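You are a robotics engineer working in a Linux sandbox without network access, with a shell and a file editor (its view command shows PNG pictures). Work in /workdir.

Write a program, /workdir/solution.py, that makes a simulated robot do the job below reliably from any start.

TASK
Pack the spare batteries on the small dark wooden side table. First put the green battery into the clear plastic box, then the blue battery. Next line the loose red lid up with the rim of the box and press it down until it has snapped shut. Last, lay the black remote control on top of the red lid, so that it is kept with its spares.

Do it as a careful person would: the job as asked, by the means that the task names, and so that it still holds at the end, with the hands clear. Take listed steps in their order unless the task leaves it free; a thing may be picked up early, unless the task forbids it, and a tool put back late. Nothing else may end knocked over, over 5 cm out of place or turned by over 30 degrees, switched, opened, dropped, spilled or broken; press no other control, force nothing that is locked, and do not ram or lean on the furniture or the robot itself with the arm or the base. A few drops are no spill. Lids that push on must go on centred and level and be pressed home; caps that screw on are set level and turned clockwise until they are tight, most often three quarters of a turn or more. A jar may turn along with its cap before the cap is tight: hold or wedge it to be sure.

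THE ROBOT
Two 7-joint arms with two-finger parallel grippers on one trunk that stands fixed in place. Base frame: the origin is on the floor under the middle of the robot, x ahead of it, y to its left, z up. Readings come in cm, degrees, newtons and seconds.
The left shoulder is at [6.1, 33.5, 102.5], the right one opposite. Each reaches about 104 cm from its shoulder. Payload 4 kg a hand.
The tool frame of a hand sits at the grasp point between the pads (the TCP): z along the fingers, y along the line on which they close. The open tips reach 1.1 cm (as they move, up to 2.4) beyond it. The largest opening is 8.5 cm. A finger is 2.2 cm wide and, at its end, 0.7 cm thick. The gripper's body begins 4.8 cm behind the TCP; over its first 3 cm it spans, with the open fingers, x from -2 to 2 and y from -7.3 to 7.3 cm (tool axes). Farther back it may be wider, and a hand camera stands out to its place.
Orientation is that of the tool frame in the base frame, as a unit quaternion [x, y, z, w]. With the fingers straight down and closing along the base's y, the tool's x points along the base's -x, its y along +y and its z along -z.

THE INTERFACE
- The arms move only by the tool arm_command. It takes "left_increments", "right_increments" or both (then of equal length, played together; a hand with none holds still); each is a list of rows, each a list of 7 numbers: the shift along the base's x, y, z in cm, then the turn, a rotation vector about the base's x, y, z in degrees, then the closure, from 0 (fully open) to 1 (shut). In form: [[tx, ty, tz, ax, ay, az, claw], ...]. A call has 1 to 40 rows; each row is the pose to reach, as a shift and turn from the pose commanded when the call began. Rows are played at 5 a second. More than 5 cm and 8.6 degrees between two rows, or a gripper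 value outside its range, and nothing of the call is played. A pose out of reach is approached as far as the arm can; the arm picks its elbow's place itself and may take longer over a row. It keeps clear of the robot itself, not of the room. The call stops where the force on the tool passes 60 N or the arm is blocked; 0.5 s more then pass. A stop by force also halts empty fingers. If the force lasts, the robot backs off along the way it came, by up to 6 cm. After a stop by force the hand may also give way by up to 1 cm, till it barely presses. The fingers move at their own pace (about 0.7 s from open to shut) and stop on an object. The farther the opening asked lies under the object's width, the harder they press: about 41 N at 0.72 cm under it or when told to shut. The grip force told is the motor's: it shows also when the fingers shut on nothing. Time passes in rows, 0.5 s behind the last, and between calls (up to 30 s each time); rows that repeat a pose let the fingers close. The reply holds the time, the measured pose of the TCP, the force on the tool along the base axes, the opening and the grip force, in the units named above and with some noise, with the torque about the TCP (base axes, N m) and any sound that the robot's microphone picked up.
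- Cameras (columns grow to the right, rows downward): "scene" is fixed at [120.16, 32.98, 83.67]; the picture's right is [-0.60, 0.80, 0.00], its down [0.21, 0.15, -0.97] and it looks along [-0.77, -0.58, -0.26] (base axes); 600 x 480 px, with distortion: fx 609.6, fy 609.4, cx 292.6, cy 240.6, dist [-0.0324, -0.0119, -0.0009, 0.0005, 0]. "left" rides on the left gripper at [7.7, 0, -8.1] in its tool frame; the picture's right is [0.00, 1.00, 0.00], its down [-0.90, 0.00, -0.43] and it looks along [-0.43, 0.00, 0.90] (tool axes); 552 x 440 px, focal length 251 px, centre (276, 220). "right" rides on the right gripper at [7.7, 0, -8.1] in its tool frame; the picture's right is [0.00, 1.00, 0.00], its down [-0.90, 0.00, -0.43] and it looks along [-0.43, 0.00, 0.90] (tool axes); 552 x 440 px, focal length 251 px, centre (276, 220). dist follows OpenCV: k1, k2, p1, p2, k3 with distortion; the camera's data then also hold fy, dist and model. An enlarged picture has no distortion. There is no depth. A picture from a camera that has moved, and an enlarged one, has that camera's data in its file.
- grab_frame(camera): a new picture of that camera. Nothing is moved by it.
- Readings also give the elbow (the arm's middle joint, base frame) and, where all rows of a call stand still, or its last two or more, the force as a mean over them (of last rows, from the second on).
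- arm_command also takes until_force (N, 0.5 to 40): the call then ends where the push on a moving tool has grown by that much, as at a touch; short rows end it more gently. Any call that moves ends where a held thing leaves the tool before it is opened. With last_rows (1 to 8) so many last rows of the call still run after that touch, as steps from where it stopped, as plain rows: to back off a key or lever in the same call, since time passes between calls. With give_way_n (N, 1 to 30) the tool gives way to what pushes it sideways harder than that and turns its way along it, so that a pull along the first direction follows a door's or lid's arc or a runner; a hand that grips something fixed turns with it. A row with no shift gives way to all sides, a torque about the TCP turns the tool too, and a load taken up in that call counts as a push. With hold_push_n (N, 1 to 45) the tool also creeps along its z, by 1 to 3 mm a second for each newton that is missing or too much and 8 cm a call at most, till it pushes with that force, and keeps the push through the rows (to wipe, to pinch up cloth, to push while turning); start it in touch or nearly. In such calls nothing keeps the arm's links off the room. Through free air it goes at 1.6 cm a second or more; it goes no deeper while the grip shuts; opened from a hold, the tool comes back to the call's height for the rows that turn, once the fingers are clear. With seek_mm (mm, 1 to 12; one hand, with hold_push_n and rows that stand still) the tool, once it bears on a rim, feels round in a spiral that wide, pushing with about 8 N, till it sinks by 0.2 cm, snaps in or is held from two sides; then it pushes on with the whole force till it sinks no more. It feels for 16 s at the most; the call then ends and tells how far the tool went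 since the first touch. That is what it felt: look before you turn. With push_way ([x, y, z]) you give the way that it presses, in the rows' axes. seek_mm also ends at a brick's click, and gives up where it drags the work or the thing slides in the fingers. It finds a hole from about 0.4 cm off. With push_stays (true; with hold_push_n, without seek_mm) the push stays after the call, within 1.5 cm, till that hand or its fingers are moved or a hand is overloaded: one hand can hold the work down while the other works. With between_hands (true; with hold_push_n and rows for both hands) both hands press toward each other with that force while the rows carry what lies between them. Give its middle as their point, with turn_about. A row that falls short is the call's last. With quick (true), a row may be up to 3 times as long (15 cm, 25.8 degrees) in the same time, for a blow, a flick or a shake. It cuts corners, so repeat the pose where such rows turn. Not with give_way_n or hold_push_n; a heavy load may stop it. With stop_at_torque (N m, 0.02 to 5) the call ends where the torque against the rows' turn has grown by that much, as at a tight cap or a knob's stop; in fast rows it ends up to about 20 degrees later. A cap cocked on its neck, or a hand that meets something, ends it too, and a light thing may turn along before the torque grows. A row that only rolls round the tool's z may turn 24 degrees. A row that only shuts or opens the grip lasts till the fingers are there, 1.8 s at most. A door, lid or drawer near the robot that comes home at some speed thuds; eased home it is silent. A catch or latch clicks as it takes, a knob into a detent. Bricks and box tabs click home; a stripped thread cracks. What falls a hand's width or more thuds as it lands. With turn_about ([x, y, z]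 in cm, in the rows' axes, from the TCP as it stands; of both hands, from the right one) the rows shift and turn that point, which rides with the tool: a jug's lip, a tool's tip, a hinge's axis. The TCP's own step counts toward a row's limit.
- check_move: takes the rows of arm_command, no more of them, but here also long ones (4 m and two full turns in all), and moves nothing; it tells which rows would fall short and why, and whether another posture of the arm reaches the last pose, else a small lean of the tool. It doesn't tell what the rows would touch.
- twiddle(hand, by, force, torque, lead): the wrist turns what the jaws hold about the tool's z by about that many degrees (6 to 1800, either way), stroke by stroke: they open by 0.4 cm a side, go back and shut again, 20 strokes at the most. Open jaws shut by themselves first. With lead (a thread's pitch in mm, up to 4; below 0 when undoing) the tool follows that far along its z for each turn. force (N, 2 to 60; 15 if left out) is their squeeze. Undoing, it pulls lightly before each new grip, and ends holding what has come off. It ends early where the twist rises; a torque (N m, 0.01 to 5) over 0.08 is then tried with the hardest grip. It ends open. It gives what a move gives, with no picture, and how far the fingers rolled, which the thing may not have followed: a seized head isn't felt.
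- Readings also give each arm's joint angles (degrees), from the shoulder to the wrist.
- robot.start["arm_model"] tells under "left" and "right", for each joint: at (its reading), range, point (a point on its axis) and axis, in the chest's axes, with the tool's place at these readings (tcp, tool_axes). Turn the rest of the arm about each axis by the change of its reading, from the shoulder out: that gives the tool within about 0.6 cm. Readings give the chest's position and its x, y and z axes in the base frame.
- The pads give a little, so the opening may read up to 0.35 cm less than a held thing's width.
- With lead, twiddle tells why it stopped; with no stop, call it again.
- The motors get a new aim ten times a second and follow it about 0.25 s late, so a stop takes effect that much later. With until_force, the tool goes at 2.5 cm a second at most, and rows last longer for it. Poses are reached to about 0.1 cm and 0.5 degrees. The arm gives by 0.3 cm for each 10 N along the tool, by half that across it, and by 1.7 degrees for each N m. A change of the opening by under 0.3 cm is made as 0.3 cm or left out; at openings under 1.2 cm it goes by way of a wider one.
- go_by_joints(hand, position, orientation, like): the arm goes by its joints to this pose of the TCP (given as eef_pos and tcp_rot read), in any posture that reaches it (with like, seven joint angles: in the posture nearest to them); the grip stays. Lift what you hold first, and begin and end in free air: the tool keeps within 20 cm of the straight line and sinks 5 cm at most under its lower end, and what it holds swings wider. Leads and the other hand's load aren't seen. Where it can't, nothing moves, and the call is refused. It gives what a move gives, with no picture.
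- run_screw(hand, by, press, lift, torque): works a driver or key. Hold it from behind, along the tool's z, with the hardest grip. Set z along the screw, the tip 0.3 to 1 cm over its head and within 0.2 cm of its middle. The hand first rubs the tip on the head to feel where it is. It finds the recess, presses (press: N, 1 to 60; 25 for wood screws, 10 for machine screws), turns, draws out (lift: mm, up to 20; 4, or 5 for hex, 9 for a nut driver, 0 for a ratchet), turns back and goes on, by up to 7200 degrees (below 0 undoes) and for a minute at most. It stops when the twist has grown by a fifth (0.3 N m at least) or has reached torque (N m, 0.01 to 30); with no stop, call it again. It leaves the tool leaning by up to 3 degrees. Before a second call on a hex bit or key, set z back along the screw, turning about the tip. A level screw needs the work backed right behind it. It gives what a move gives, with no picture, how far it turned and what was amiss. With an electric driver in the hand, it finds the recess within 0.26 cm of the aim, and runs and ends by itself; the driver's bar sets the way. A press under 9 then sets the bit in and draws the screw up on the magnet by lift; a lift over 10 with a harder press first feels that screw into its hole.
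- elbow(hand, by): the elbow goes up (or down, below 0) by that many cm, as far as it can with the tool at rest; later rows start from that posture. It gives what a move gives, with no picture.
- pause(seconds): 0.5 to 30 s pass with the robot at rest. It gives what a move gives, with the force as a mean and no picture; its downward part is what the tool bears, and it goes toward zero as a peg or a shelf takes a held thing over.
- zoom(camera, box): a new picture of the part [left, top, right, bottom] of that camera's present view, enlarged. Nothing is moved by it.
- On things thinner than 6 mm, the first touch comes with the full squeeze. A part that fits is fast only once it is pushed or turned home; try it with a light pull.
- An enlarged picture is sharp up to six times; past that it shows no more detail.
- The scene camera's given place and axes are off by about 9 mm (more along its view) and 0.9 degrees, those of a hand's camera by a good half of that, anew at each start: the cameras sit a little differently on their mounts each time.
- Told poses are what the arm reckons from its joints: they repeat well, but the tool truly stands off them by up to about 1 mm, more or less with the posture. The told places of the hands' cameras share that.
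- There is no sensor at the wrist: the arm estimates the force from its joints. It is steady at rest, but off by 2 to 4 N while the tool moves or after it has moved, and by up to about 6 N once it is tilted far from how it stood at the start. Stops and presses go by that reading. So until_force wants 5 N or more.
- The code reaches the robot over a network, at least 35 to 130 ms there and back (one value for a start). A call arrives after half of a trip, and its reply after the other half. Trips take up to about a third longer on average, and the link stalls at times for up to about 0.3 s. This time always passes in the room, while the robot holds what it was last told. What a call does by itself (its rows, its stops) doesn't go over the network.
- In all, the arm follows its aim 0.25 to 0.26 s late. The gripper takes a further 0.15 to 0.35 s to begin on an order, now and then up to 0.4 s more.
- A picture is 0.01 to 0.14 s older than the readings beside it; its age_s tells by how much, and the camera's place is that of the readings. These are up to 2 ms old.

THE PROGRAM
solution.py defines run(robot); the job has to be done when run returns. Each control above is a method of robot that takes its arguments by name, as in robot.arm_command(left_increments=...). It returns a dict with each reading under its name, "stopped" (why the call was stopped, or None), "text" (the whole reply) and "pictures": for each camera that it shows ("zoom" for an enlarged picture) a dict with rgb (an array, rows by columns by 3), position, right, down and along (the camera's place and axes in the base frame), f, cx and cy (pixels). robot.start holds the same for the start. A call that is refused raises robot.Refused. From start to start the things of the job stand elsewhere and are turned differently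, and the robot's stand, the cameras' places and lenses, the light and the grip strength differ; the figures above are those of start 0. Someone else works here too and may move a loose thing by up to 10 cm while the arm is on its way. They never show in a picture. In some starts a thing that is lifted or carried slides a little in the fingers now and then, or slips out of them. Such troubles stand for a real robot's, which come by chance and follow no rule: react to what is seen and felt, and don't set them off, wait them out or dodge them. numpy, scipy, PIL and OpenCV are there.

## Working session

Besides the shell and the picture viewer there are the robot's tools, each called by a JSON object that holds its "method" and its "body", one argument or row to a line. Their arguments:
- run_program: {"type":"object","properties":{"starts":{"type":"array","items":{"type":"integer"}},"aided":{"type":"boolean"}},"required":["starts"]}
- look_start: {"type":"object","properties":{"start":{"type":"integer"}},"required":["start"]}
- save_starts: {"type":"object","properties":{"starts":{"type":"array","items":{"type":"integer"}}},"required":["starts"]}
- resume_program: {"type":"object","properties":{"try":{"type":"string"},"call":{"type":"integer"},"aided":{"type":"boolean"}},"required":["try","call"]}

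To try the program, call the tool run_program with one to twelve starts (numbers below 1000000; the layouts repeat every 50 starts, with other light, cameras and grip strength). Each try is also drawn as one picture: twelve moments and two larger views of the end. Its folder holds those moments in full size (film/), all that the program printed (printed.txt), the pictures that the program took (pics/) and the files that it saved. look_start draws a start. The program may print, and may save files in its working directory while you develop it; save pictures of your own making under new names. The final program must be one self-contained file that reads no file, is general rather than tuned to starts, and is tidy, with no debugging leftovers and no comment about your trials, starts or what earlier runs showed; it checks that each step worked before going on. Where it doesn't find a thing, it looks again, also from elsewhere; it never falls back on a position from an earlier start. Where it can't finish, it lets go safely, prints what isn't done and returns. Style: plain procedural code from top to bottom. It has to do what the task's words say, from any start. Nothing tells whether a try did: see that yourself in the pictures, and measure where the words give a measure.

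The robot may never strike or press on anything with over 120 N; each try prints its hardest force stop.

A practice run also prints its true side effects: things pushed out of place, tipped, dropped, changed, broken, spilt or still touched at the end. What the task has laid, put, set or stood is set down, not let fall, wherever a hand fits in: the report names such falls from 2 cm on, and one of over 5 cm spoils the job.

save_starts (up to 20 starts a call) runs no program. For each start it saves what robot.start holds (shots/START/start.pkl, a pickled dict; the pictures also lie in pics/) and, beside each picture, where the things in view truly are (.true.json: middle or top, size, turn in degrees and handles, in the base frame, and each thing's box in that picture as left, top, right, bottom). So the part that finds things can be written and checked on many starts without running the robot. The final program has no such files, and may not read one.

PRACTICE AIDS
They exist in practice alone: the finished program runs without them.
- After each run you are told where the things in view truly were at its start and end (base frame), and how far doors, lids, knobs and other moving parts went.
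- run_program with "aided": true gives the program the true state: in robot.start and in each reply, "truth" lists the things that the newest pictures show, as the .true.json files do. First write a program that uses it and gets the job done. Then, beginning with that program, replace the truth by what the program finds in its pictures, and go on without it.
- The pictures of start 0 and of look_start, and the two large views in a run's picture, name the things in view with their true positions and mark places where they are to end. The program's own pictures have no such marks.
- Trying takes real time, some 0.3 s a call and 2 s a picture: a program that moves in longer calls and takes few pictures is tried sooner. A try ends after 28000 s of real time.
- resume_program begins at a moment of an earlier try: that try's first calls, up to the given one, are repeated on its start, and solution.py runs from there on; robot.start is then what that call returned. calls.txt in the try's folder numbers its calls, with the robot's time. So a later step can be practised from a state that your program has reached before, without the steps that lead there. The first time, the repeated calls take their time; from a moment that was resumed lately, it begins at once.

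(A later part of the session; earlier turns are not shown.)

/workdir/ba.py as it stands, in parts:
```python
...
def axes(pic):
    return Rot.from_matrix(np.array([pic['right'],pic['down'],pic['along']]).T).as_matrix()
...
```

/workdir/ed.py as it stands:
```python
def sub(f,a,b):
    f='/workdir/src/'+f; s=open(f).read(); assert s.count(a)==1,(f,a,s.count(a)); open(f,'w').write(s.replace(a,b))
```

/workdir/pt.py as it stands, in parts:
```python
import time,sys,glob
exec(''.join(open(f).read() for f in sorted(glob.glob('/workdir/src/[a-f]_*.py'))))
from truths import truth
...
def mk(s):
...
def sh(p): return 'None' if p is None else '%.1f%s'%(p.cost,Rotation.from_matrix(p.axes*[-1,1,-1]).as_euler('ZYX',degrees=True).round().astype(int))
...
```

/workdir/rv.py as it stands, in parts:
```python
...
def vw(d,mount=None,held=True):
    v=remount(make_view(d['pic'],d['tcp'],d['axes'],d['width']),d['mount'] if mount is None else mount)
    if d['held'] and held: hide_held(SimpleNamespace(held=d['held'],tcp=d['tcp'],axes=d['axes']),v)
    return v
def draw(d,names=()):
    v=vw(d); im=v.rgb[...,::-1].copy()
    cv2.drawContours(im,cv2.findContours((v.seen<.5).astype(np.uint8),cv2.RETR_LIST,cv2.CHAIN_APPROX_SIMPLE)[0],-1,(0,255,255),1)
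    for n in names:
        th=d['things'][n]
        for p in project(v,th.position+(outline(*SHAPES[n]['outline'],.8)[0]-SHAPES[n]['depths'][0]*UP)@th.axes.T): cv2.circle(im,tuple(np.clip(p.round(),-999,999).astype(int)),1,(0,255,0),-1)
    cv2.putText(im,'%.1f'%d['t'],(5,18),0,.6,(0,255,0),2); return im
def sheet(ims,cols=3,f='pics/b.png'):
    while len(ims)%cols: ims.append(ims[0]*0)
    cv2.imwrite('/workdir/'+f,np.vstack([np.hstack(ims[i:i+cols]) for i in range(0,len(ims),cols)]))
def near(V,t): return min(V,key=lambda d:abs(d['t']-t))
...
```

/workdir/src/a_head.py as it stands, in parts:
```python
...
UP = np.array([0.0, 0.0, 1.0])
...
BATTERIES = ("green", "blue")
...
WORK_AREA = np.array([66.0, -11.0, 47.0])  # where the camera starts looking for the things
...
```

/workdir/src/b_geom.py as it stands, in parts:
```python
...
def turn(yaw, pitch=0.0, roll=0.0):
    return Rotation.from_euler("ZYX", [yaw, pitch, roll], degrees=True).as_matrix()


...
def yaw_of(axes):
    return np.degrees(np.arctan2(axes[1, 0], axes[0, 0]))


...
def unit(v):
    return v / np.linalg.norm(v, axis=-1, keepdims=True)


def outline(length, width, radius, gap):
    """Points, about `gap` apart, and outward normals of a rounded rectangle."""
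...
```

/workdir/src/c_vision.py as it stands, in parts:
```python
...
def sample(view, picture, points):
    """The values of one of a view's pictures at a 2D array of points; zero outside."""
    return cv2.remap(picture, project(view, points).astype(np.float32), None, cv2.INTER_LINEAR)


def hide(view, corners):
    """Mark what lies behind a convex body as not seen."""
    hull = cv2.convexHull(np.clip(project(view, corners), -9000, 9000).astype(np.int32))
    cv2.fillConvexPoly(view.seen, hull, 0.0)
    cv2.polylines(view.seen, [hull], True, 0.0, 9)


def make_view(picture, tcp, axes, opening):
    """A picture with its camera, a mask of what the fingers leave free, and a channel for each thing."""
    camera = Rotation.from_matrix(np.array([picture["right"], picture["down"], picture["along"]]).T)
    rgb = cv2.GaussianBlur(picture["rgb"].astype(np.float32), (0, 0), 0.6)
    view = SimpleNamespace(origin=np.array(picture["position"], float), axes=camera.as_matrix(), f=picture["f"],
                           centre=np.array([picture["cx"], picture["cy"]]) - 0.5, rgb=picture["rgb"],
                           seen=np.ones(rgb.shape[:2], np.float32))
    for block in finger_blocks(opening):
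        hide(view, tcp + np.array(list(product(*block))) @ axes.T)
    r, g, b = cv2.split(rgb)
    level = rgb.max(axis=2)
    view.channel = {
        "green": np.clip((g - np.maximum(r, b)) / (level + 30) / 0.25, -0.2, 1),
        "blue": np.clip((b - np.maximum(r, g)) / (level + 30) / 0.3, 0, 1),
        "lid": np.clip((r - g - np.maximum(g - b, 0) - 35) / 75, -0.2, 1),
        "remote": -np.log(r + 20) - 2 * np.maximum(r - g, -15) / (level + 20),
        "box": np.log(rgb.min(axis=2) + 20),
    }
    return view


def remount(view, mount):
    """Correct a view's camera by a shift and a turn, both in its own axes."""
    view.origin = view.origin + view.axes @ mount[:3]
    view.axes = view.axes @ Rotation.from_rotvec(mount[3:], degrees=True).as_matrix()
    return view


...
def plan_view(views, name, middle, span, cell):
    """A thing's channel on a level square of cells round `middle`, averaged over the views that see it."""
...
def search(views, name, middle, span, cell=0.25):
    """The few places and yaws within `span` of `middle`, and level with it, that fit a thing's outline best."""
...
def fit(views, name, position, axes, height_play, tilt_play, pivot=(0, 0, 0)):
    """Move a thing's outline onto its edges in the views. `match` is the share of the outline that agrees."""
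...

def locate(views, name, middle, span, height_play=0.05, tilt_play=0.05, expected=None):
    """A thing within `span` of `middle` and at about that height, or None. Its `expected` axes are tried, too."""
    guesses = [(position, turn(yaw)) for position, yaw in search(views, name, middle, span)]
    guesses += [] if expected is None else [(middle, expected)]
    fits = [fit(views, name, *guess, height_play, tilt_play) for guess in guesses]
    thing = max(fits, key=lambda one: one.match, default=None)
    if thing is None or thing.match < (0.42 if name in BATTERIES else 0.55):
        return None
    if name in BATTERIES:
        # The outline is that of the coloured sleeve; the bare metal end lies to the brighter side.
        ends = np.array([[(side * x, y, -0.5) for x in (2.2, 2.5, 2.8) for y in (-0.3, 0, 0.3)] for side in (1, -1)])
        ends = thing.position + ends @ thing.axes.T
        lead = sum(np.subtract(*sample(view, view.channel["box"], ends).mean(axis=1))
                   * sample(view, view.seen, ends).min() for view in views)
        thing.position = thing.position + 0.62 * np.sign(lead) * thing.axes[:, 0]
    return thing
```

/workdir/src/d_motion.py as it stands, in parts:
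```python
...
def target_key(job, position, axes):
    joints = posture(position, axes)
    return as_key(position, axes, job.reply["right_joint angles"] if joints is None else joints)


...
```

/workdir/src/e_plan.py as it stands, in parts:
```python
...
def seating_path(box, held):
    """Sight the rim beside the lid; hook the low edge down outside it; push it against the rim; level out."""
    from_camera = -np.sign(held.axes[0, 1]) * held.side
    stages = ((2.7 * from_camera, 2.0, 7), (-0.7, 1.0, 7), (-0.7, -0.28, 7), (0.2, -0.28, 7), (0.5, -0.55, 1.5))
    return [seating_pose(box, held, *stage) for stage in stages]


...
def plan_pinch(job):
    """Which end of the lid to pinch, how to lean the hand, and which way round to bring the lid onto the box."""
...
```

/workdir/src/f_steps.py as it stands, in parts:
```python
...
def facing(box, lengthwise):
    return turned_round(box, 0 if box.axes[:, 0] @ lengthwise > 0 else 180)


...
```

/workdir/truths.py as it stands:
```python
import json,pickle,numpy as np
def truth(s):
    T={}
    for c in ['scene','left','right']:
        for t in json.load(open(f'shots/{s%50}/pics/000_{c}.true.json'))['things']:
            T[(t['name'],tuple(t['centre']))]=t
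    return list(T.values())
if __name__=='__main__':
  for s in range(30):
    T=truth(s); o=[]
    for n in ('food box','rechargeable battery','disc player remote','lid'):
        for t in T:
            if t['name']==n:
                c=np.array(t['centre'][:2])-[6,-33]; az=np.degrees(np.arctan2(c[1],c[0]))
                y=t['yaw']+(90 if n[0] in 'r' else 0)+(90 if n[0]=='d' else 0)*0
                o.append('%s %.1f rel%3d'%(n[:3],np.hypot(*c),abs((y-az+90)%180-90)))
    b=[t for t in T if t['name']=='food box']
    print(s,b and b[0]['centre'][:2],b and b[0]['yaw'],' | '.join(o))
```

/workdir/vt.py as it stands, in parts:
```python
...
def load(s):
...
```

```bash
cd /workdir && cat > pl.py <<'E'
from pt import *
for s in range(30):
    job=mk(s); t=[t for t in truth(s) if t['name']=='lid'][0]
    lid=job.things['lid']
    if t['centre'][2]<48.6: lid.axes=turn(-90,3.6); lid.position[2]=49.2
    for n in BATTERIES: job.things[n].position=job.things['box'].position-4.4*UP
    box=job.things['box']; p=plan_pinch(job); P=seating_path(facing(box,p.lengthwise),p.held)
    c=P[0][0]+P[0][1]@p.held.position
    print(s,'tilt' if t['centre'][2]<48.6 else '    ',lid.position[:2],box.position[:2],round(yaw_of(box.axes))%180,'%s>%s'%(sh(p),target_key(job,*P[0])[3:].round().astype(int)),'shift',(c-box.position)[:2].round(1),'out %.1f'%(-(c-box.position)[:2]@unit((job.middle-box.position)[:2])))
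E
python pl.py; grep -o '"range": *\[[^]]*\]' -r shots/0/*.json 2>/dev/null | head; python - <<'E'
import pickle
d=pickle.load(open('/workdir/shots/0/start.pkl','rb'))
print([j['range'] for j in d['arm_model']['right']['joints']] if 'joints' in d['arm_model']['right'] else d['arm_model']['right'])
E
```

```text
0      [ 58.4 -15. ] [ 78.6 -19.6] 82 1.3[180   4   0]>[172  11   0] shift [-2.9  0.4] out -2.5
1      [ 49.5 -23.2] [ 69.9 -26.2] 37 1.3[180  -8   0]>[127 -15   0] shift [-1.5  2. ] out -2.5
2      [ 49.5 -17.6] [ 66.7 -20. ] 104 0.4[180  -4   0]>[194   3   0] shift [-2.9 -0.7] out -1.0
3      [ 63.3 -15. ] [ 79.  -19.8] 32 0.7[180   0   0]>[122  -7   0] shift [-1.3  2.1] out -2.5
4      [ 52.7 -15. ] [ 70.4 -15.5] 79 0.4[180  -4   0]>[169   3   0] shift [-2.9  0.6] out -2.4
5 tilt [ 59.5 -19.5] [ 82.  -21.9] 75 8.9[-179  -16   -4]>[345 -23   0] shift [ 2.4 -0.6] out 2.1
6      [ 53.9 -20. ] [ 68.7 -26.3] 6 1.2[180  -4   0]>[ 96 -11   0] shift [-0.3  2.4] out -2.4
7 tilt [ 54.5 -19.6] [ 69.  -19.5] 90 0.1[180   0  -4]>[180   7   0] shift [-2.9  0. ] out -1.9
8      [ 49.5 -23.5] [ 69.5 -25.5] 72 0.7[180  -4   0]>[162   3   0] shift [-2.8  0.9] out -2.5
9      [ 54.5 -18.7] [ 72.2 -22.7] 165 1.4[180  -4   0]>[ 75 -11   0] shift [0.6 2.4] out -1.6
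10 tilt [ 54.5 -25.1] [ 71. -27.] 16 5.2[-180   -4   -4]>[286 -11   0] shift [ 0.7 -2.4] out 2.4
11 tilt [ 49.5 -21.3] [ 65.7 -21.3] 118 1.0[-180   -4   -4]>[208 -11   0] shift [-2.2 -1.2] out 0.1
12      [ 49.5 -18.2] [ 69.7 -21.8] 26 1.4[180  -8   0]>[116 -15   0] shift [-1.1  2.2] out -2.4
13      [ 59. -20.] [ 77.  -22.4] 41 0.6[180   0   0]>[131  -7   0] shift [-1.6  1.9] out -2.5
14      [ 54.5 -12.6] [ 74.5 -20.7] 116 0.3[180   0   0]>[206   7   0] shift [-2.6 -1.3] out -0.5
15      [ 58.1 -15. ] [ 72.  -17.5] 85 0.1[180   0   0]>[175   7   0] shift [-2.9  0.3] out -1.4
16      [ 50.9 -15. ] [ 68.7 -16.8] 37 1.2[180  -4   0]>[127 -11   0] shift [-1.5  2. ] out -2.5
17 tilt [ 54.5 -20.5] [ 74.8 -22.9] 3 4.3[180   0  -4]>[273   7   0] shift [ 0.2 -2.9] out 2.3
18      [ 63.6 -15. ] [ 81.9 -20.7] 109 2.2[180  12   0]>[199  19   0] shift [-2.8 -1. ] out -0.8
19      [ 54.5 -23.6] [ 68.4 -26.8] 81 0.2[180   0   0]>[171   7   0] shift [-2.9  0.5] out -1.6
20      [ 63.3 -15. ] [ 80.4 -18.3] 109 1.8[180  12   0]>[199  19   0] shift [-2.8 -1. ] out -0.6
21      [ 56.2 -20. ] [ 74.4 -18.8] 24 1.0[180  -4   0]>[114   3   0] shift [-1.2  2.7] out -2.3
22 tilt [ 54.5 -21.2] [ 75.5 -21.3] 70 7.0[-180   -4   -4]>[340 -11   0] shift [ 2.3 -0.8] out 2.3
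23      [ 54.5 -23.4] [ 77.4 -23.9] 71 0.8[180  -4   0]>[161   3   0] shift [-2.8  1. ] out -2.9
24      [ 51. -15.] [ 79.  -21.4] 81 2.7[180   4   0]>[171  11   0] shift [-2.9  0.5] out -2.6
25      [ 53.2 -15. ] [ 71.7 -10.6] 156 0.8[180   0   0]>[246   7   0] shift [-1.2 -2.7] out 0.0
26      [ 46.1 -15. ] [ 64.7 -11.3] 169 1.5[180  -4   0]>[ 79 -11   0] shift [0.5 2.4] out -1.1
27      [ 54.5 -19.2] [ 69.  -19.2] 90 0.1[180   0   0]>[180   7   0] shift [-2.9  0. ] out -1.4
28 tilt [ 49.5 -19.5] [ 68.8 -21.3] 113 0.7[-180   -4   -4]>[203   3   0] shift [-2.7 -1.1] out -0.4
29      [ 61.9 -15. ] [ 78.9 -19.3] 61 0.4[180   0   0]>[151   7   0] shift [-2.6  1.4] out -2.7
{'at': [-25.54, 52.56, -45.14, 100.6, 48.75, 48.51, 137.03], 'range': [[-175.0, 175.0], [-126.0, 126.0], [-175.0, 175.0], [2.0, 145.0], [-175.0, 175.0], [-117.0, 117.0], [-175.0, 175.0]], 'point': [[6.0, -33.0, -12.84], [5.77, -33.49, 0.0], [20.57, -41.26, 12.79], [35.58, -47.94, 25.94], [46.97, -36.79, 12.49], [52.77, -31.38, 5.47], [52.77, -31.37, -11.27]], 'axis': [[0.0, 0.0, 1.0], [0.4312, 0.9023, 0.0], [-0.7164, 0.3424, -0.6079], [-0.0847, 0.8222, 0.5629], [-0.5489, -0.5099, 0.6623], [-0.681, 0.7323, -0.0007], [-0.0006, 0.0003, 1.0]], 'slides': [False, False, False, False, False, False, False], 'tcp': [52.78, -31.37, -25.48], 'tool_axes': [[-1.0, 0.0008, -0.0006], [0.0008, 1.0, -0.0003], [0.0006, -0.0003, -1.0]]}
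```

```bash
cd /workdir && grep -v "^ *[0-9.]* *\. " runs/030_start73/log.txt | cut -c1-150 | sed -n '1,14p;/lay_remote/,$p' | head -60
```

```text
   8.7 > survey
  20.9 < calibrate [-0.16 0.22 -0.64 -0.48 -0.14 -0.08] (1.1s)
  20.9 < locate lid [ 54.67 -23.41 49.85] yaw 90.2 tilt 1.3 m 0.98 ERR [ 0.17 -0.01 0.2 ] 0.2 (tilt 0) (0.3s)
  20.9 < locate green [68.49 -1.41 48.45] yaw 46.6 tilt 0.0 m 0.97 ERR [-0.01 -0.01 0.05] -0.4 (tilt 0) (0.1s)
  20.9 < locate blue [ 62.84 -30.61 48.62] yaw 75.1 tilt 0.0 m 0.84 ERR [ 0.14 -0.01 0.22] 1.1 (tilt 0) (0.1s)
  20.9 < locate None (0.4s)
  20.9 < locate box [ 77.42 -23.91 53.24] yaw 71.2 tilt 0.0 m 0.99 ERR [ 0.02 -0.01 0.14] 0.2 (tilt 0) (0.3s)
  20.9 > survey
  36.4 < locate remote [56.17 -6.54 48.97] yaw 78.1 tilt 0.0 m 0.58 ERR [-0.83 -4.44 0.17] 0.1 (tilt 0) (0.4s)
  36.4 > pack_battery green
  36.4  > take green
  36.4   < plan_grip cost 0.37 [68.44 -1.47 49.72] [-133. 5. 0.] open 2.8 (0.0s)
  39.3   < locate green [68.38 -1.66 48.44] yaw 46.8 tilt 0.0 m 0.97 ERR [-0.12 -0.26 0.04] -0.2 (tilt 0) (0.1s)
  49.5  > put box
 154.8 > lay_remote
 154.8  > take remote
 154.8   < plan_grip cost 0.47 [56.17 -6.54 49.3 ] [78. 0. 0.] open 6.8 (0.1s)
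 158.5   < locate None (0.2s)
 158.5   > find remote
 162.8    < locate None (0.2s)
 162.8    < locate None (0.2s)
 162.8    < locate None (0.2s)
 162.8    < locate None (0.2s)
 162.8    > survey
 178.1    < locate None (0.4s)
 178.1    < locate remote [57.09 -2.2 49.05] yaw 78.4 tilt 0.0 m 0.75 ERR [ 0.09 -0.1 0.25] 0.4 (tilt 0) (0.4s)
 178.1    < locate None (0.4s)
 178.1    < locate None (0.4s)
 178.1   < plan_grip cost 0.39 [57.09 -2.2 49.49] [-102. 0. 0.] open 6.8 (0.1s)
 183.1   < locate remote [57.06 -2.07 48.98] yaw 78.4 tilt 0.0 m 0.67 ERR [0.06 0.03 0.18] 0.4 (tilt 0) (0.2s)
 194.6  > put lid
 194.6   < plan_onto_lid cost 0.62 [ 77.66 -24.45 56.47] [-109. -0. 6.] open 6.2 (0.0s)
 199.0   < locate lid [ 78.03 -24.54 53.99] yaw 70.9 tilt 0.2 m 0.93 ERR [-0.07 -0.04 0.24] -0.1 (tilt 0) (0.2s)
 208.2  > find remote
 211.8   < locate remote [ 77.98 -24.66 55.62] yaw 70.9 tilt 0.0 m 0.98 ERR [-0.02 -0.06 0.02] -0.1 (tilt 0) (0.1s)
 211.8 end {'box': (array([ 78.1, -24.5, 53.1]), 71.0, 0), 'remote': (array([ 78. , -24.6, 55.6]), 71.0, 0), 'lid': (array([ 78.1 , -24.5 , 53.75]), -
```

```bash
cd /workdir && python - <<'E'
from rv import *
V=load('030_start73'); print([d['t'] for d in V])
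ims=[draw(V[i]) for i in (0,2,4)]+[draw(near(V,t)) for t in (158.5,162.8,183.1)]
sheet(ims)
E
```

```text
[9.9, 12.7, 15.6, 18.5, 20.9, 25.4, 28.2, 31.1, 34.0, 36.4, 39.3, 53.9, 67.3, 69.2, 73.5, 88.5, 101.8, 103.7, 106.3, 108.2, 111.0, 124.2, 137.6, 139.6, 141.9, 158.5, 160.9, 162.8, 167.0, 169.9, 172.8, 175.6, 178.1, 183.1, 199.0, 210.0, 211.8]
```

View /workdir/pics/b.png

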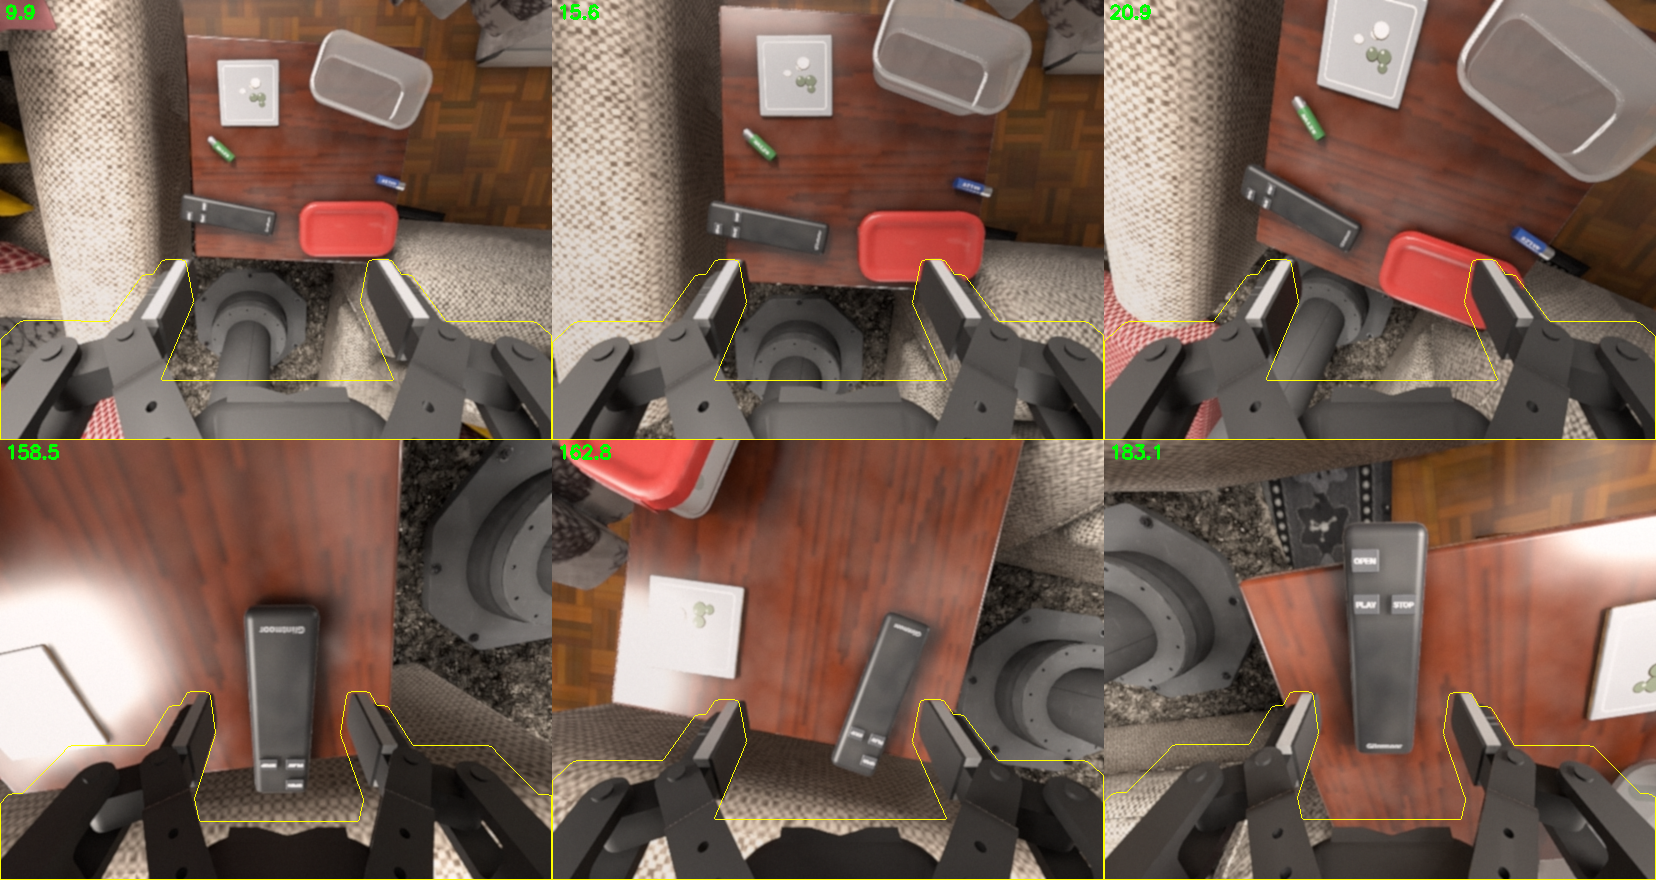

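```bash
cd /workdir && cat > q.py <<'E'
from rv import *
V=load('030_start73'); m=V[10]['mount']
ims=[]
for name,ds in (('s1',V[0:5]),('s2',V[5:10]),('h',[near(V,158.5)]),('lo',[near(V,160.9),near(V,162.8)]),('h2',[near(V,183.1)])):
    vs=[vw(d,m) for d in ds]; T=np.array([57,-2.1,48.8])
    g=search(vs,'remote',T,14); print(name,[(p[:2],y,round(fit(vs,'remote',p,turn(y),.5,.05).match,2)) for p,y in g],'true',round(fit(vs,'remote',T,turn(78),.5,.05).match,2))
    pts,val=plan_view(vs,'remote',T-.9*UP,14,.1); ims.append(cv2.cvtColor(np.clip(val*127+128,0,255).astype(np.uint8),cv2.COLOR_GRAY2BGR))
    v=vs[0]; ims.append(cv2.cvtColor(np.clip((sample(v,v.channel['remote'],pts)+5.9)*140,0,255).astype(np.uint8),cv2.COLOR_GRAY2BGR))
    ims.append(sample(v,v.rgb,pts)[...,::-1])
sheet([ims[i] for k in range(3) for i in range(k,15,3)],5)
E
python q.py
```

```text
s1 [(array([55.58, -6.28]), 84, np.float64(0.39))] true 0.71
s2 [(array([56.08, -7.03]), 76, np.float64(0.57)), (array([56.83, -3.03]), 76, np.float64(0.67))] true 0.67
h [(array([56.33, -2.53]), 80, np.float64(0.64)), (array([56.83,  0.22]), 80, np.float64(0.6))] true 0.52
lo [(array([56.08, -2.28]), 80, np.float64(0.46)), (array([45.58, -9.28]), 88, np.float64(0.49)), (array([45.83, -6.53]), 88, np.float64(0.52)), (array([66.58,  6.22]), 172, np.float64(0.46))] true 0.74
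h2 [(array([56.83, -2.53]), 80, np.float64(0.67)), (array([57.08, -1.28]), 80, np.float64(0.7)), (array([55.83, -7.28]), 80, np.float64(0.49))] true 0.67
```

View /workdir/pics/b.png

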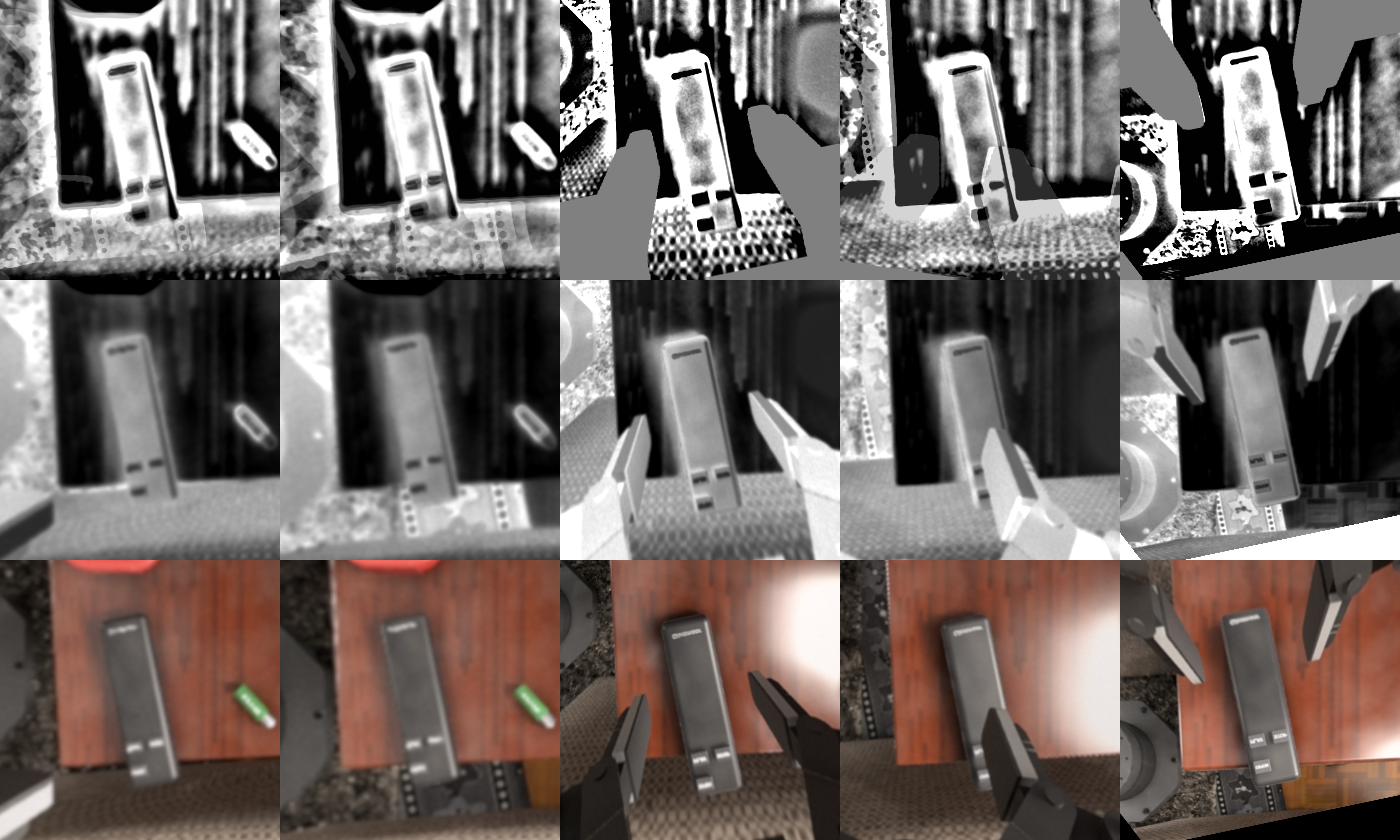

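```bash
cd /workdir && nproc; free -g | head -2; ls runs/*/views.pkl | wc -l; cat > rds.py <<'E'
# dataset of view groups for the remote
from rv import *
D=[];seen=set()
for f in sorted(glob.glob('runs/*/views.pkl'),reverse=True):
    s=int(f.split('start')[1].split('/')[0])
    try: V=pickle.load(open(f,'rb'))
    except Exception: continue
    if len(V)<12 or 'mount' not in V[0] or 'truth' not in V[0]: continue
    full=V[-1]['truth'].get('remote') is not None and V[-1]['truth']['remote'][0][2]>54
    if s in seen or not full: continue
    seen.add(s); m=next(d['mount'] for d in V if d['mount'].any()); T0=V[4]['truth']['remote']
    slim=lambda d,m=None: dict(pic=d['pic'],tcp=d['tcp'],axes=d['axes'],width=d['width'],mount=d['mount'] if m is None else m,held=d['held'],t=d['t'])
    D.append((s,'survey',[slim(d,m) for d in V[:5]],T0))
    for d in V:
        T=d['truth']['remote']
        if not d['held'] and 6<d['width']<7.5 and T[0][2]<50 and d['truth']['lid'][0][2]>53 and np.linalg.norm((d['tcp']-T[0])[:2])<6: D.append((s,'hover',[slim(d)],T))
    D.append((s,'onlid',[slim(d) for d in V[-2:]],V[-1]['truth']['remote']))
pickle.dump(D,open('rds.pkl','wb')); print(len(D),sorted(seen))
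E
python rds.py
```

```text
2
               total        used        free      shared  buff/cache   available
Mem:               3           0           3           0           0           3
70
167 [0, 1, 2, 3, 4, 5, 6, 7, 8, 9, 10, 11, 12, 13, 14, 15, 16, 17, 18, 19, 20, 21, 22, 23, 24, 26, 28, 29, 50, 51, 52, 53, 54, 55, 56, 57, 58, 59, 60, 61, 62, 63, 64, 65, 66, 67, 68, 69, 70, 71, 72, 73, 74, 75]
```

```bash
cd /workdir && cat > rt.py <<'E'
import sys,pickle,glob
src=''.join(open(f).read() for f in sorted(glob.glob('/workdir/src/[a-f]_*.py')))
for a,b in eval(sys.argv[1]):
    assert src.count(a)==1,a; src=src.replace(a,b)
exec(src); cv2.setNumThreads(1)
np.set_printoptions(suppress=True,precision=2,linewidth=200)
def vw(d): return remount(make_view(d['pic'],d['tcp'],d['axes'],d['width']),d['mount'])
res={}
for s,kind,ds,T in pickle.load(open('rds.pkl','rb')):
    vs=[vw(d) for d in ds]
    mid,span,hp=(np.r_[WORK_AREA[:2],48.8],32,1.) if kind=='survey' else (T[0]+[1,1,0],12,.05) if kind=='hover' else (T[0]+[1,1,0],14,.5)
    F=[fit(vs,'remote',p,turn(y),hp,.05) for p,y in search(vs,'remote',mid,span)]
    def err(f): return np.r_[((f.position-T[0])@turn(T[1]))[:2],(yaw_of(f.axes)-T[1]+90)%180-90]
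    ok=lambda f: all(abs(err(f))<[1.2,.6,4])
    good=max([f.match for f in F if ok(f)],default=0); bad=max([f.match for f in F if not ok(f)],default=0)
    res.setdefault(kind,[]).append((s,good,bad,err(max(F,key=lambda f:f.match)) if F else np.zeros(3)))
for k,r in res.items():
    g=np.array([x[1] for x in r]); b=np.array([x[2] for x in r]); e=np.array([x[3] for x in r if x[1]>x[2]])
    print(k,'good low',np.sort(g)[:8],'bad high',np.sort(b)[::-1][:5],'sd',e.std(0),'fails',[(x[0],round(float(x[1]),2),round(float(x[2]),2)) for x in r if x[1]<max(.6,x[2]+.03)])
E
time (python rt.py '[]' > /tmp/a & python rt.py '[("(0.6 if name == \"box\" else 1.2) / cell)","(0.6 if name == \"box\" else 2.5) / cell)"),("(value - around) / 0.1,","(value - around) / 0.2,")]' > /tmp/b; wait); cat /tmp/a /tmp/b
```

```text
survey good low [0.   0.76 0.81 0.82 0.83 0.83 0.84 0.86] bad high [0.8  0.72 0.72 0.72 0.71] sd [0.13 0.11 0.42] fails [(73, 0.0, 0.39)]
hover good low [0.   0.56 0.66 0.79 0.79 0.79 0.8  0.8 ] bad high [0.81 0.81 0.79 0.77 0.76] sd [0.14 0.09 0.42] fails [(73, 0.56, 0.51), (8, 0.0, 0.81)]
onlid good low [0.89 0.94 0.95 0.95 0.95 0.95 0.96 0.97] bad high [0.82 0.75 0.   0.   0.  ] sd [0.09 0.08 0.5 ] fails []
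survey good low [0.   0.   0.76 0.81 0.82 0.83 0.83 0.84] bad high [0.8  0.75 0.74 0.72 0.72] sd [0.13 0.11 0.42] fails [(73, 0.0, 0.63), (10, 0.0, 0.74)]
hover good low [0.   0.55 0.66 0.79 0.79 0.79 0.8  0.8 ] bad high [0.81 0.81 0.8  0.79 0.77] sd [0.13 0.09 0.42] fails [(73, 0.55, 0.51), (66, 0.79, 0.76), (58, 0.0, 0.81)]
onlid good low [0.89 0.94 0.95 0.95 0.95 0.95 0.96 0.97] bad high [0.82 0.75 0.71 0.   0.  ] sd [0.09 0.08 0.5 ] fails []
real	0m42.888s
user	1m23.280s
sys	0m0.587s
```

```bash
cd /workdir && python - <<'E'
s=open('rt.py').read()
s=s.replace("    def err(f)","""    if F and max(f.match for f in F)<.9:
        b=max(F,key=lambda f:f.match); F+=[fit(vs,'remote',b.position+sh*b.axes[:,0],b.axes,hp,.05) for sh in (-4.5,-3,-1.5,1.5,3,4.5)]
    def err(f)""")
open('rt.py','w').write(s)
E
(python rt.py '[]' > /tmp/a & python rt.py '[("contrast=0.3,","contrast=0.18,")]' > /tmp/b; wait); cat /tmp/a /tmp/b; (python rt.py '[("-np.log(r + 20) - 2 *","-0.3*np.log(r + 20) - 2.5 *")]' > /tmp/a & python rt.py '[("(x / 0.09)","(x / 0.14)")]' > /tmp/b; wait); cat /tmp/a /tmp/b
```

```text
survey good low [0.   0.76 0.81 0.82 0.83 0.84 0.86 0.86] bad high [0.8  0.78 0.78 0.75 0.75] sd [0.1  0.11 0.42] fails [(73, 0.0, 0.39)]
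hover good low [0.56 0.66 0.79 0.79 0.8  0.8  0.8  0.81] bad high [0.81 0.81 0.79 0.79 0.78] sd [0.17 0.09 0.42] fails [(73, 0.56, 0.54), (21, 0.79, 0.79)]
onlid good low [0.89 0.94 0.95 0.95 0.95 0.95 0.96 0.97] bad high [0.82 0.75 0.74 0.   0.  ] sd [0.09 0.08 0.5 ] fails []
survey good low [0.   0.85 0.85 0.87 0.88 0.88 0.88 0.88] bad high [0.84 0.82 0.81 0.78 0.78] sd [0.1  0.11 0.43] fails [(73, 0.0, 0.48)]
hover good low [0.63 0.69 0.81 0.81 0.81 0.82 0.83 0.84] bad high [0.84 0.84 0.82 0.81 0.79] sd [0.11 0.06 0.43] fails [(73, 0.63, 0.64), (66, 0.81, 0.79), (66, 0.81, 0.79), (21, 0.81, 0.81)]
onlid good low [0.89 0.94 0.95 0.95 0.95 0.95 0.96 0.97] bad high [0.82 0.76 0.75 0.   0.  ] sd [0.09 0.08 0.5 ] fails []
survey good low [0.48 0.63 0.64 0.68 0.69 0.72 0.73 0.73] bad high [0.75 0.73 0.72 0.7  0.7 ] sd [0.1  0.11 0.44] fails [(59, 0.48, 0.38)]
hover good low [0.74 0.75 0.75 0.75 0.75 0.76 0.76 0.76] bad high [0.79 0.76 0.76 0.75 0.74] sd [0.12 0.06 0.43] fails [(74, 0.75, 0.73), (29, 0.76, 0.74), (21, 0.76, 0.74), (24, 0.74, 0.72)]
onlid good low [0.9  0.93 0.94 0.95 0.95 0.96 0.96 0.96] bad high [0 0 0 0 0] sd [0.09 0.08 0.49] fails []
survey good low [0.   0.83 0.84 0.84 0.87 0.87 0.87 0.88] bad high [0.83 0.81 0.8  0.8  0.79] sd [0.11 0.11 0.43] fails [(73, 0.0, 0.48)]
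hover good low [0.64 0.66 0.77 0.78 0.79 0.79 0.79 0.81] bad high [0.81 0.81 0.81 0.79 0.79] sd [0.18 0.09 0.43] fails [(66, 0.79, 0.79), (66, 0.78, 0.77), (16, 0.79, 0.77), (21, 0.77, 0.79)]
onlid good low [0.89 0.94 0.94 0.95 0.95 0.96 0.96 0.96] bad high [0.82 0.76 0.74 0.   0.  ] sd [0.09 0.08 0.49] fails []
```

```bash
cd /workdir && t(){ python rt.py "[(\"-np.log(r + 20) - 2 *\",\"-$1*np.log(r + 20) - $2 *\"),(\"contrast=0.3,\",\"contrast=$3,\")]" > /tmp/r_$1_$2_$3; }; (t 0.3 2.5 0.15 & t 0.6 2.5 0.2; wait); (t 0.45 2.5 0.18 & t 0.45 2.5 0.12; wait); tail /tmp/r_0*
```

```text
==> /tmp/r_0.3_2.5_0.15 <==
survey good low [0.84 0.85 0.86 0.86 0.88 0.89 0.89 0.9 ] bad high [0.78 0.75 0.74 0.74 0.74] sd [0.1  0.11 0.44] fails []
hover good low [0.77 0.78 0.79 0.81 0.81 0.82 0.82 0.82] bad high [0.79 0.79 0.79 0.78 0.77] sd [0.11 0.06 0.43] fails [(74, 0.77, 0.76), (66, 0.81, 0.79), (21, 0.79, 0.76)]
onlid good low [0.9  0.94 0.94 0.95 0.96 0.96 0.96 0.97] bad high [0 0 0 0 0] sd [0.09 0.08 0.49] fails []

==> /tmp/r_0.45_2.5_0.12 <==
survey good low [0.87 0.88 0.89 0.89 0.91 0.92 0.92 0.92] bad high [0.81 0.81 0.78 0.75 0.74] sd [0.1  0.11 0.44] fails []
hover good low [0.81 0.81 0.82 0.84 0.85 0.85 0.85 0.86] bad high [0.82 0.81 0.81 0.8  0.79] sd [0.15 0.06 0.43] fails [(66, 0.82, 0.81), (21, 0.81, 0.79)]
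onlid good low [0.9  0.94 0.95 0.95 0.96 0.96 0.97 0.97] bad high [0 0 0 0 0] sd [0.09 0.08 0.49] fails []

==> /tmp/r_0.45_2.5_0.18 <==
survey good low [0.83 0.85 0.86 0.87 0.88 0.89 0.89 0.9 ] bad high [0.79 0.78 0.76 0.73 0.72] sd [0.09 0.11 0.44] fails []
hover good low [0.78 0.79 0.79 0.81 0.81 0.82 0.82 0.83] bad high [0.81 0.79 0.79 0.79 0.79] sd [0.1  0.06 0.43] fails [(74, 0.79, 0.76), (66, 0.81, 0.79), (16, 0.78, 0.76), (21, 0.79, 0.76)]
onlid good low [0.9  0.94 0.95 0.95 0.96 0.96 0.96 0.97] bad high [0 0 0 0 0] sd [0.09 0.08 0.49] fails []

==> /tmp/r_0.6_2.5_0.2 <==
survey good low [0.78 0.85 0.85 0.86 0.88 0.88 0.89 0.89] bad high [0.8  0.78 0.78 0.73 0.7 ] sd [0.1  0.11 0.43] fails []
hover good low [0.79 0.79 0.8  0.81 0.81 0.82 0.82 0.83] bad high [0.81 0.8  0.79 0.79 0.79] sd [0.1  0.06 0.43] fails [(74, 0.8, 0.77), (66, 0.81, 0.79), (21, 0.79, 0.77)]
onlid good low [0.89 0.93 0.95 0.95 0.96 0.96 0.96 0.96] bad high [0.75 0.   0.   0.   0.  ] sd [0.09 0.08 0.49] fails []
```

```bash
cd /workdir && python - <<'E'
from ed import sub
sub('c_vision.py','"remote": -np.log(r + 20) - 2 * np.maximum','"remote": -0.45 * np.log(r + 20) - 2.5 * np.maximum')
sub('a_head.py','contrast=0.3,','contrast=0.16,')
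E
cat > q.py <<'E'
from rv import *
cv2.setNumThreads(2)
out=[]
for s,kind,ds,T in pickle.load(open('rds.pkl','rb')):
    vs=[remount(make_view(d['pic'],d['tcp'],d['axes'],d['width']),d['mount']) for d in ds]
    ring=outline(18,5.6,.7,.7)[0]@turn(T[1]).T+T[0]
    for v in vs: hide(v,np.vstack([ring,ring-1.8*UP]))
    mid,span,hp=(np.r_[WORK_AREA[:2],48.8],32,1.) if kind=='survey' else (np.r_[T[0][:2],48.8],14,.5)
    F=[fit(vs,'remote',p,turn(y),hp,.05) for p,y in search(vs,'remote',mid,span)]
    if F:
        b=max(F,key=lambda f:f.match); F+=[fit(vs,'remote',b.position+sh*b.axes[:,0],b.axes,hp,.05) for sh in (-4.5,-3,-1.5,1.5,3,4.5)]
        b=max(F,key=lambda f:f.match); out.append((round(float(b.match),2),s,kind,b.position.round(1),round(yaw_of(b.axes))))
for o in sorted(out,key=lambda o:-o[0])[:16]: print(o)
E
python q.py
```

```text
(0.84, 63, 'hover', array([46.3, -4.9, 48.8]), 87)
(0.84, 62, 'hover', array([40.9, -8.7, 48.9]), 87)
(0.77, 23, 'hover', array([ 46.3, -10.4,  50.3]), 87)
(0.76, 24, 'hover', array([ 46.2, -12.9,  49. ]), 88)
(0.75, 29, 'hover', array([63.8, 10.8, 50.4]), 177)
(0.74, 0, 'hover', array([65.2, 10.3, 50. ]), 177)
(0.73, 74, 'hover', array([57.5, 10.8, 50.6]), 177)
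(0.73, 12, 'hover', array([60.5, 10.4, 50.3]), 177)
(0.73, 9, 'hover', array([66.5,  5.7, 49.1]), 177)
(0.72, 75, 'hover', array([60.3, 10.4, 50.6]), 177)
(0.72, 73, 'hover', array([56.9,  6.8, 48. ]), 177)
(0.72, 15, 'hover', array([71.9, 10.4, 49.4]), 177)
(0.71, 18, 'hover', array([60.3,  7.6, 49.7]), 174)
(0.7, 26, 'hover', array([52.8, 10.8, 50.9]), 177)
(0.7, 9, 'hover', array([45. , -9.3, 50.3]), 87)
(0.7, 7, 'hover', array([64.3, 10.8, 50.6]), -1)
```

```bash
cd /workdir && cat > q.py <<'E'
from rv import *
cv2.setNumThreads(2)
def stands_out(vs,th,yo):
    lines=th.position+np.array([[(x,y,-1.0) for x in range(-7,8)] for y in (-yo,0,yo)])@th.axes.T
    val=np.concatenate([np.where(sample(v,v.seen,lines)>.99,sample(v,v.channel['remote'],lines),np.nan) for v in vs],axis=1)
    a,b,c=np.nanmedian(val,axis=1); return min(b-a,b-c)
import warnings; warnings.simplefilter('ignore')
G=[];B=[]
for s,kind,ds,T in pickle.load(open('rds.pkl','rb')):
    vs=[remount(make_view(d['pic'],d['tcp'],d['axes'],d['width']),d['mount']) for d in ds]
    th=SimpleNamespace(position=T[0],axes=turn(T[1])); G.append([stands_out(vs,th,y) for y in (3.2,3.6,4.)])
    ring=outline(18,5.6,.7,.7)[0]@turn(T[1]).T+T[0]
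    for v in vs: hide(v,np.vstack([ring,ring-1.8*UP]))
    mid,span,hp=(np.r_[WORK_AREA[:2],48.8],32,1.) if kind=='survey' else (np.r_[T[0][:2],48.8],14,.5)
    for f in [fit(vs,'remote',p,turn(y),hp,.05) for p,y in search(vs,'remote',mid,span)]:
        if f.match>.5: B.append([stands_out(vs,f,y) for y in (3.2,3.6,4.)])
print(np.sort(G,axis=0)[:6].T, np.isnan(G).sum(0)); print(len(B),-np.sort(-np.array(B),axis=0)[:8].T,np.isnan(B).sum(0))
E
python q.py
```

```text
[[ 0.13  0.2   0.21  0.26  0.29  0.3 ]
 [-0.05  0.02  0.03  0.15  0.28  0.31]
 [-0.11 -0.07 -0.   -0.   -0.    0.01]] [0 0 0]
103 [[0.19 0.19 0.18 0.15 0.14 0.14 0.13 0.13]
 [0.56 0.21 0.19 0.19 0.19 0.15 0.15 0.14]
 [0.59 0.23 0.21 0.19 0.16 0.15 0.14 0.14]] [0 0 0]
```

```bash
cd /workdir && python - <<'E'
from ed import sub
sub('c_vision.py','''def locate(views, name, middle, span, height_play=0.05, tilt_play=0.05, expected=None):
    """A thing within `span` of `middle` and at about that height, or None. Its `expected` axes are tried, too."""
    guesses = [(position, turn(yaw)) for position, yaw in search(views, name, middle, span)]
    guesses += [] if expected is None else [(middle, expected)]
    fits = [fit(views, name, *guess, height_play, tilt_play) for guess in guesses]
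    thing = max(fits, key=lambda one: one.match, default=None)
    if thing is None''','''def stands_out(views, remote):
    """From 0.5 to 1: how well the remote differs from what lies on both its sides, unlike a strip beside the table."""
    lines = remote.position + np.array([[(x, y, -1) for x in range(-7, 8)] for y in (0, -3.2, 3.2)]) @ remote.axes.T
    values = np.hstack([sample(view, view.channel["remote"], lines)[:, sample(view, view.seen, lines).min(axis=0) > 0.99]
                        for view in views])
    contrast = np.median(values[0] - values[1:], axis=1).min() if values.size else 0.0
    return np.clip(0.5 + contrast / 0.6, 0.5, 1)


def locate(views, name, middle, span, height_play=0.05, tilt_play=0.05, expected=None):
    """A thing within `span` of `middle` and at about that height, or None. Its `expected` axes are tried, too."""
    def best_fit(guesses, *others):
        fits = [fit(views, name, *guess, height_play, tilt_play) for guess in guesses]
        for one in fits:
            one.match *= stands_out(views, one) if name == "remote" else 1
        return max([*others, *fits], key=lambda one: one.match, default=None)

    guesses = [(position, turn(yaw)) for position, yaw in search(views, name, middle, span)]
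    thing = best_fit(guesses + ([] if expected is None else [(middle, expected)]))
    if name == "remote" and thing and thing.match < 0.9:
        # So long an outline also fits fairly well when it has slid along itself.
        shifts = (-4.5, -3.0, -1.5, 1.5, 3.0, 4.5)
        thing = best_fit([(thing.position + shift * thing.axes[:, 0], thing.axes) for shift in shifts], thing)
    if thing is None''')
E
cat > q.py <<'E'
from rv import *
cv2.setNumThreads(2)
G=[];B=[]
for s,kind,ds,T in pickle.load(open('rds.pkl','rb')):
    vs=[remount(make_view(d['pic'],d['tcp'],d['axes'],d['width']),d['mount']) for d in ds]
    mid,span,hp=(np.r_[WORK_AREA[:2],48.8],32,1.) if kind=='survey' else (T[0]+[1,1,0],12,.05) if kind=='hover' else (T[0]+[1,1,0],14,.5)
    f=locate(vs,'remote',mid,span,hp)
    if f is None: print('miss',s,kind)
    else:
        e=np.r_[((f.position-T[0])@turn(T[1]))[:2],(yaw_of(f.axes)-T[1]+90)%180-90]; G.append(f.match)
        if any(abs(e)>[.6,.4,2]) or f.match<.75: print('off',s,kind,e,f.match)
    ring=outline(18,5.6,.7,.7)[0]@turn(T[1]).T+T[0]
    for v in vs: hide(v,np.vstack([ring,ring-1.8*UP]))
    f=locate(vs,'remote',np.r_[mid[:2],48.8],span,max(hp,.5))
    if f: print('false',s,kind,f.position,round(f.match,2))
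print(np.sort(G)[:10])
E
python q.py
```

```text
false 73 hover [56.94  6.82 48.04] 0.6
off 54 hover [0.86 0.02 0.51] 0.8785714285714286
off 28 survey [-0.26  0.42  0.94] 0.712526854048384
false 10 hover [64.64  1.4  49.7 ] 0.65
false 5 onlid [ 86.54 -20.27  47.46] 0.64
[0.71 0.79 0.8  0.8  0.81 0.81 0.82 0.83 0.84 0.84]
```

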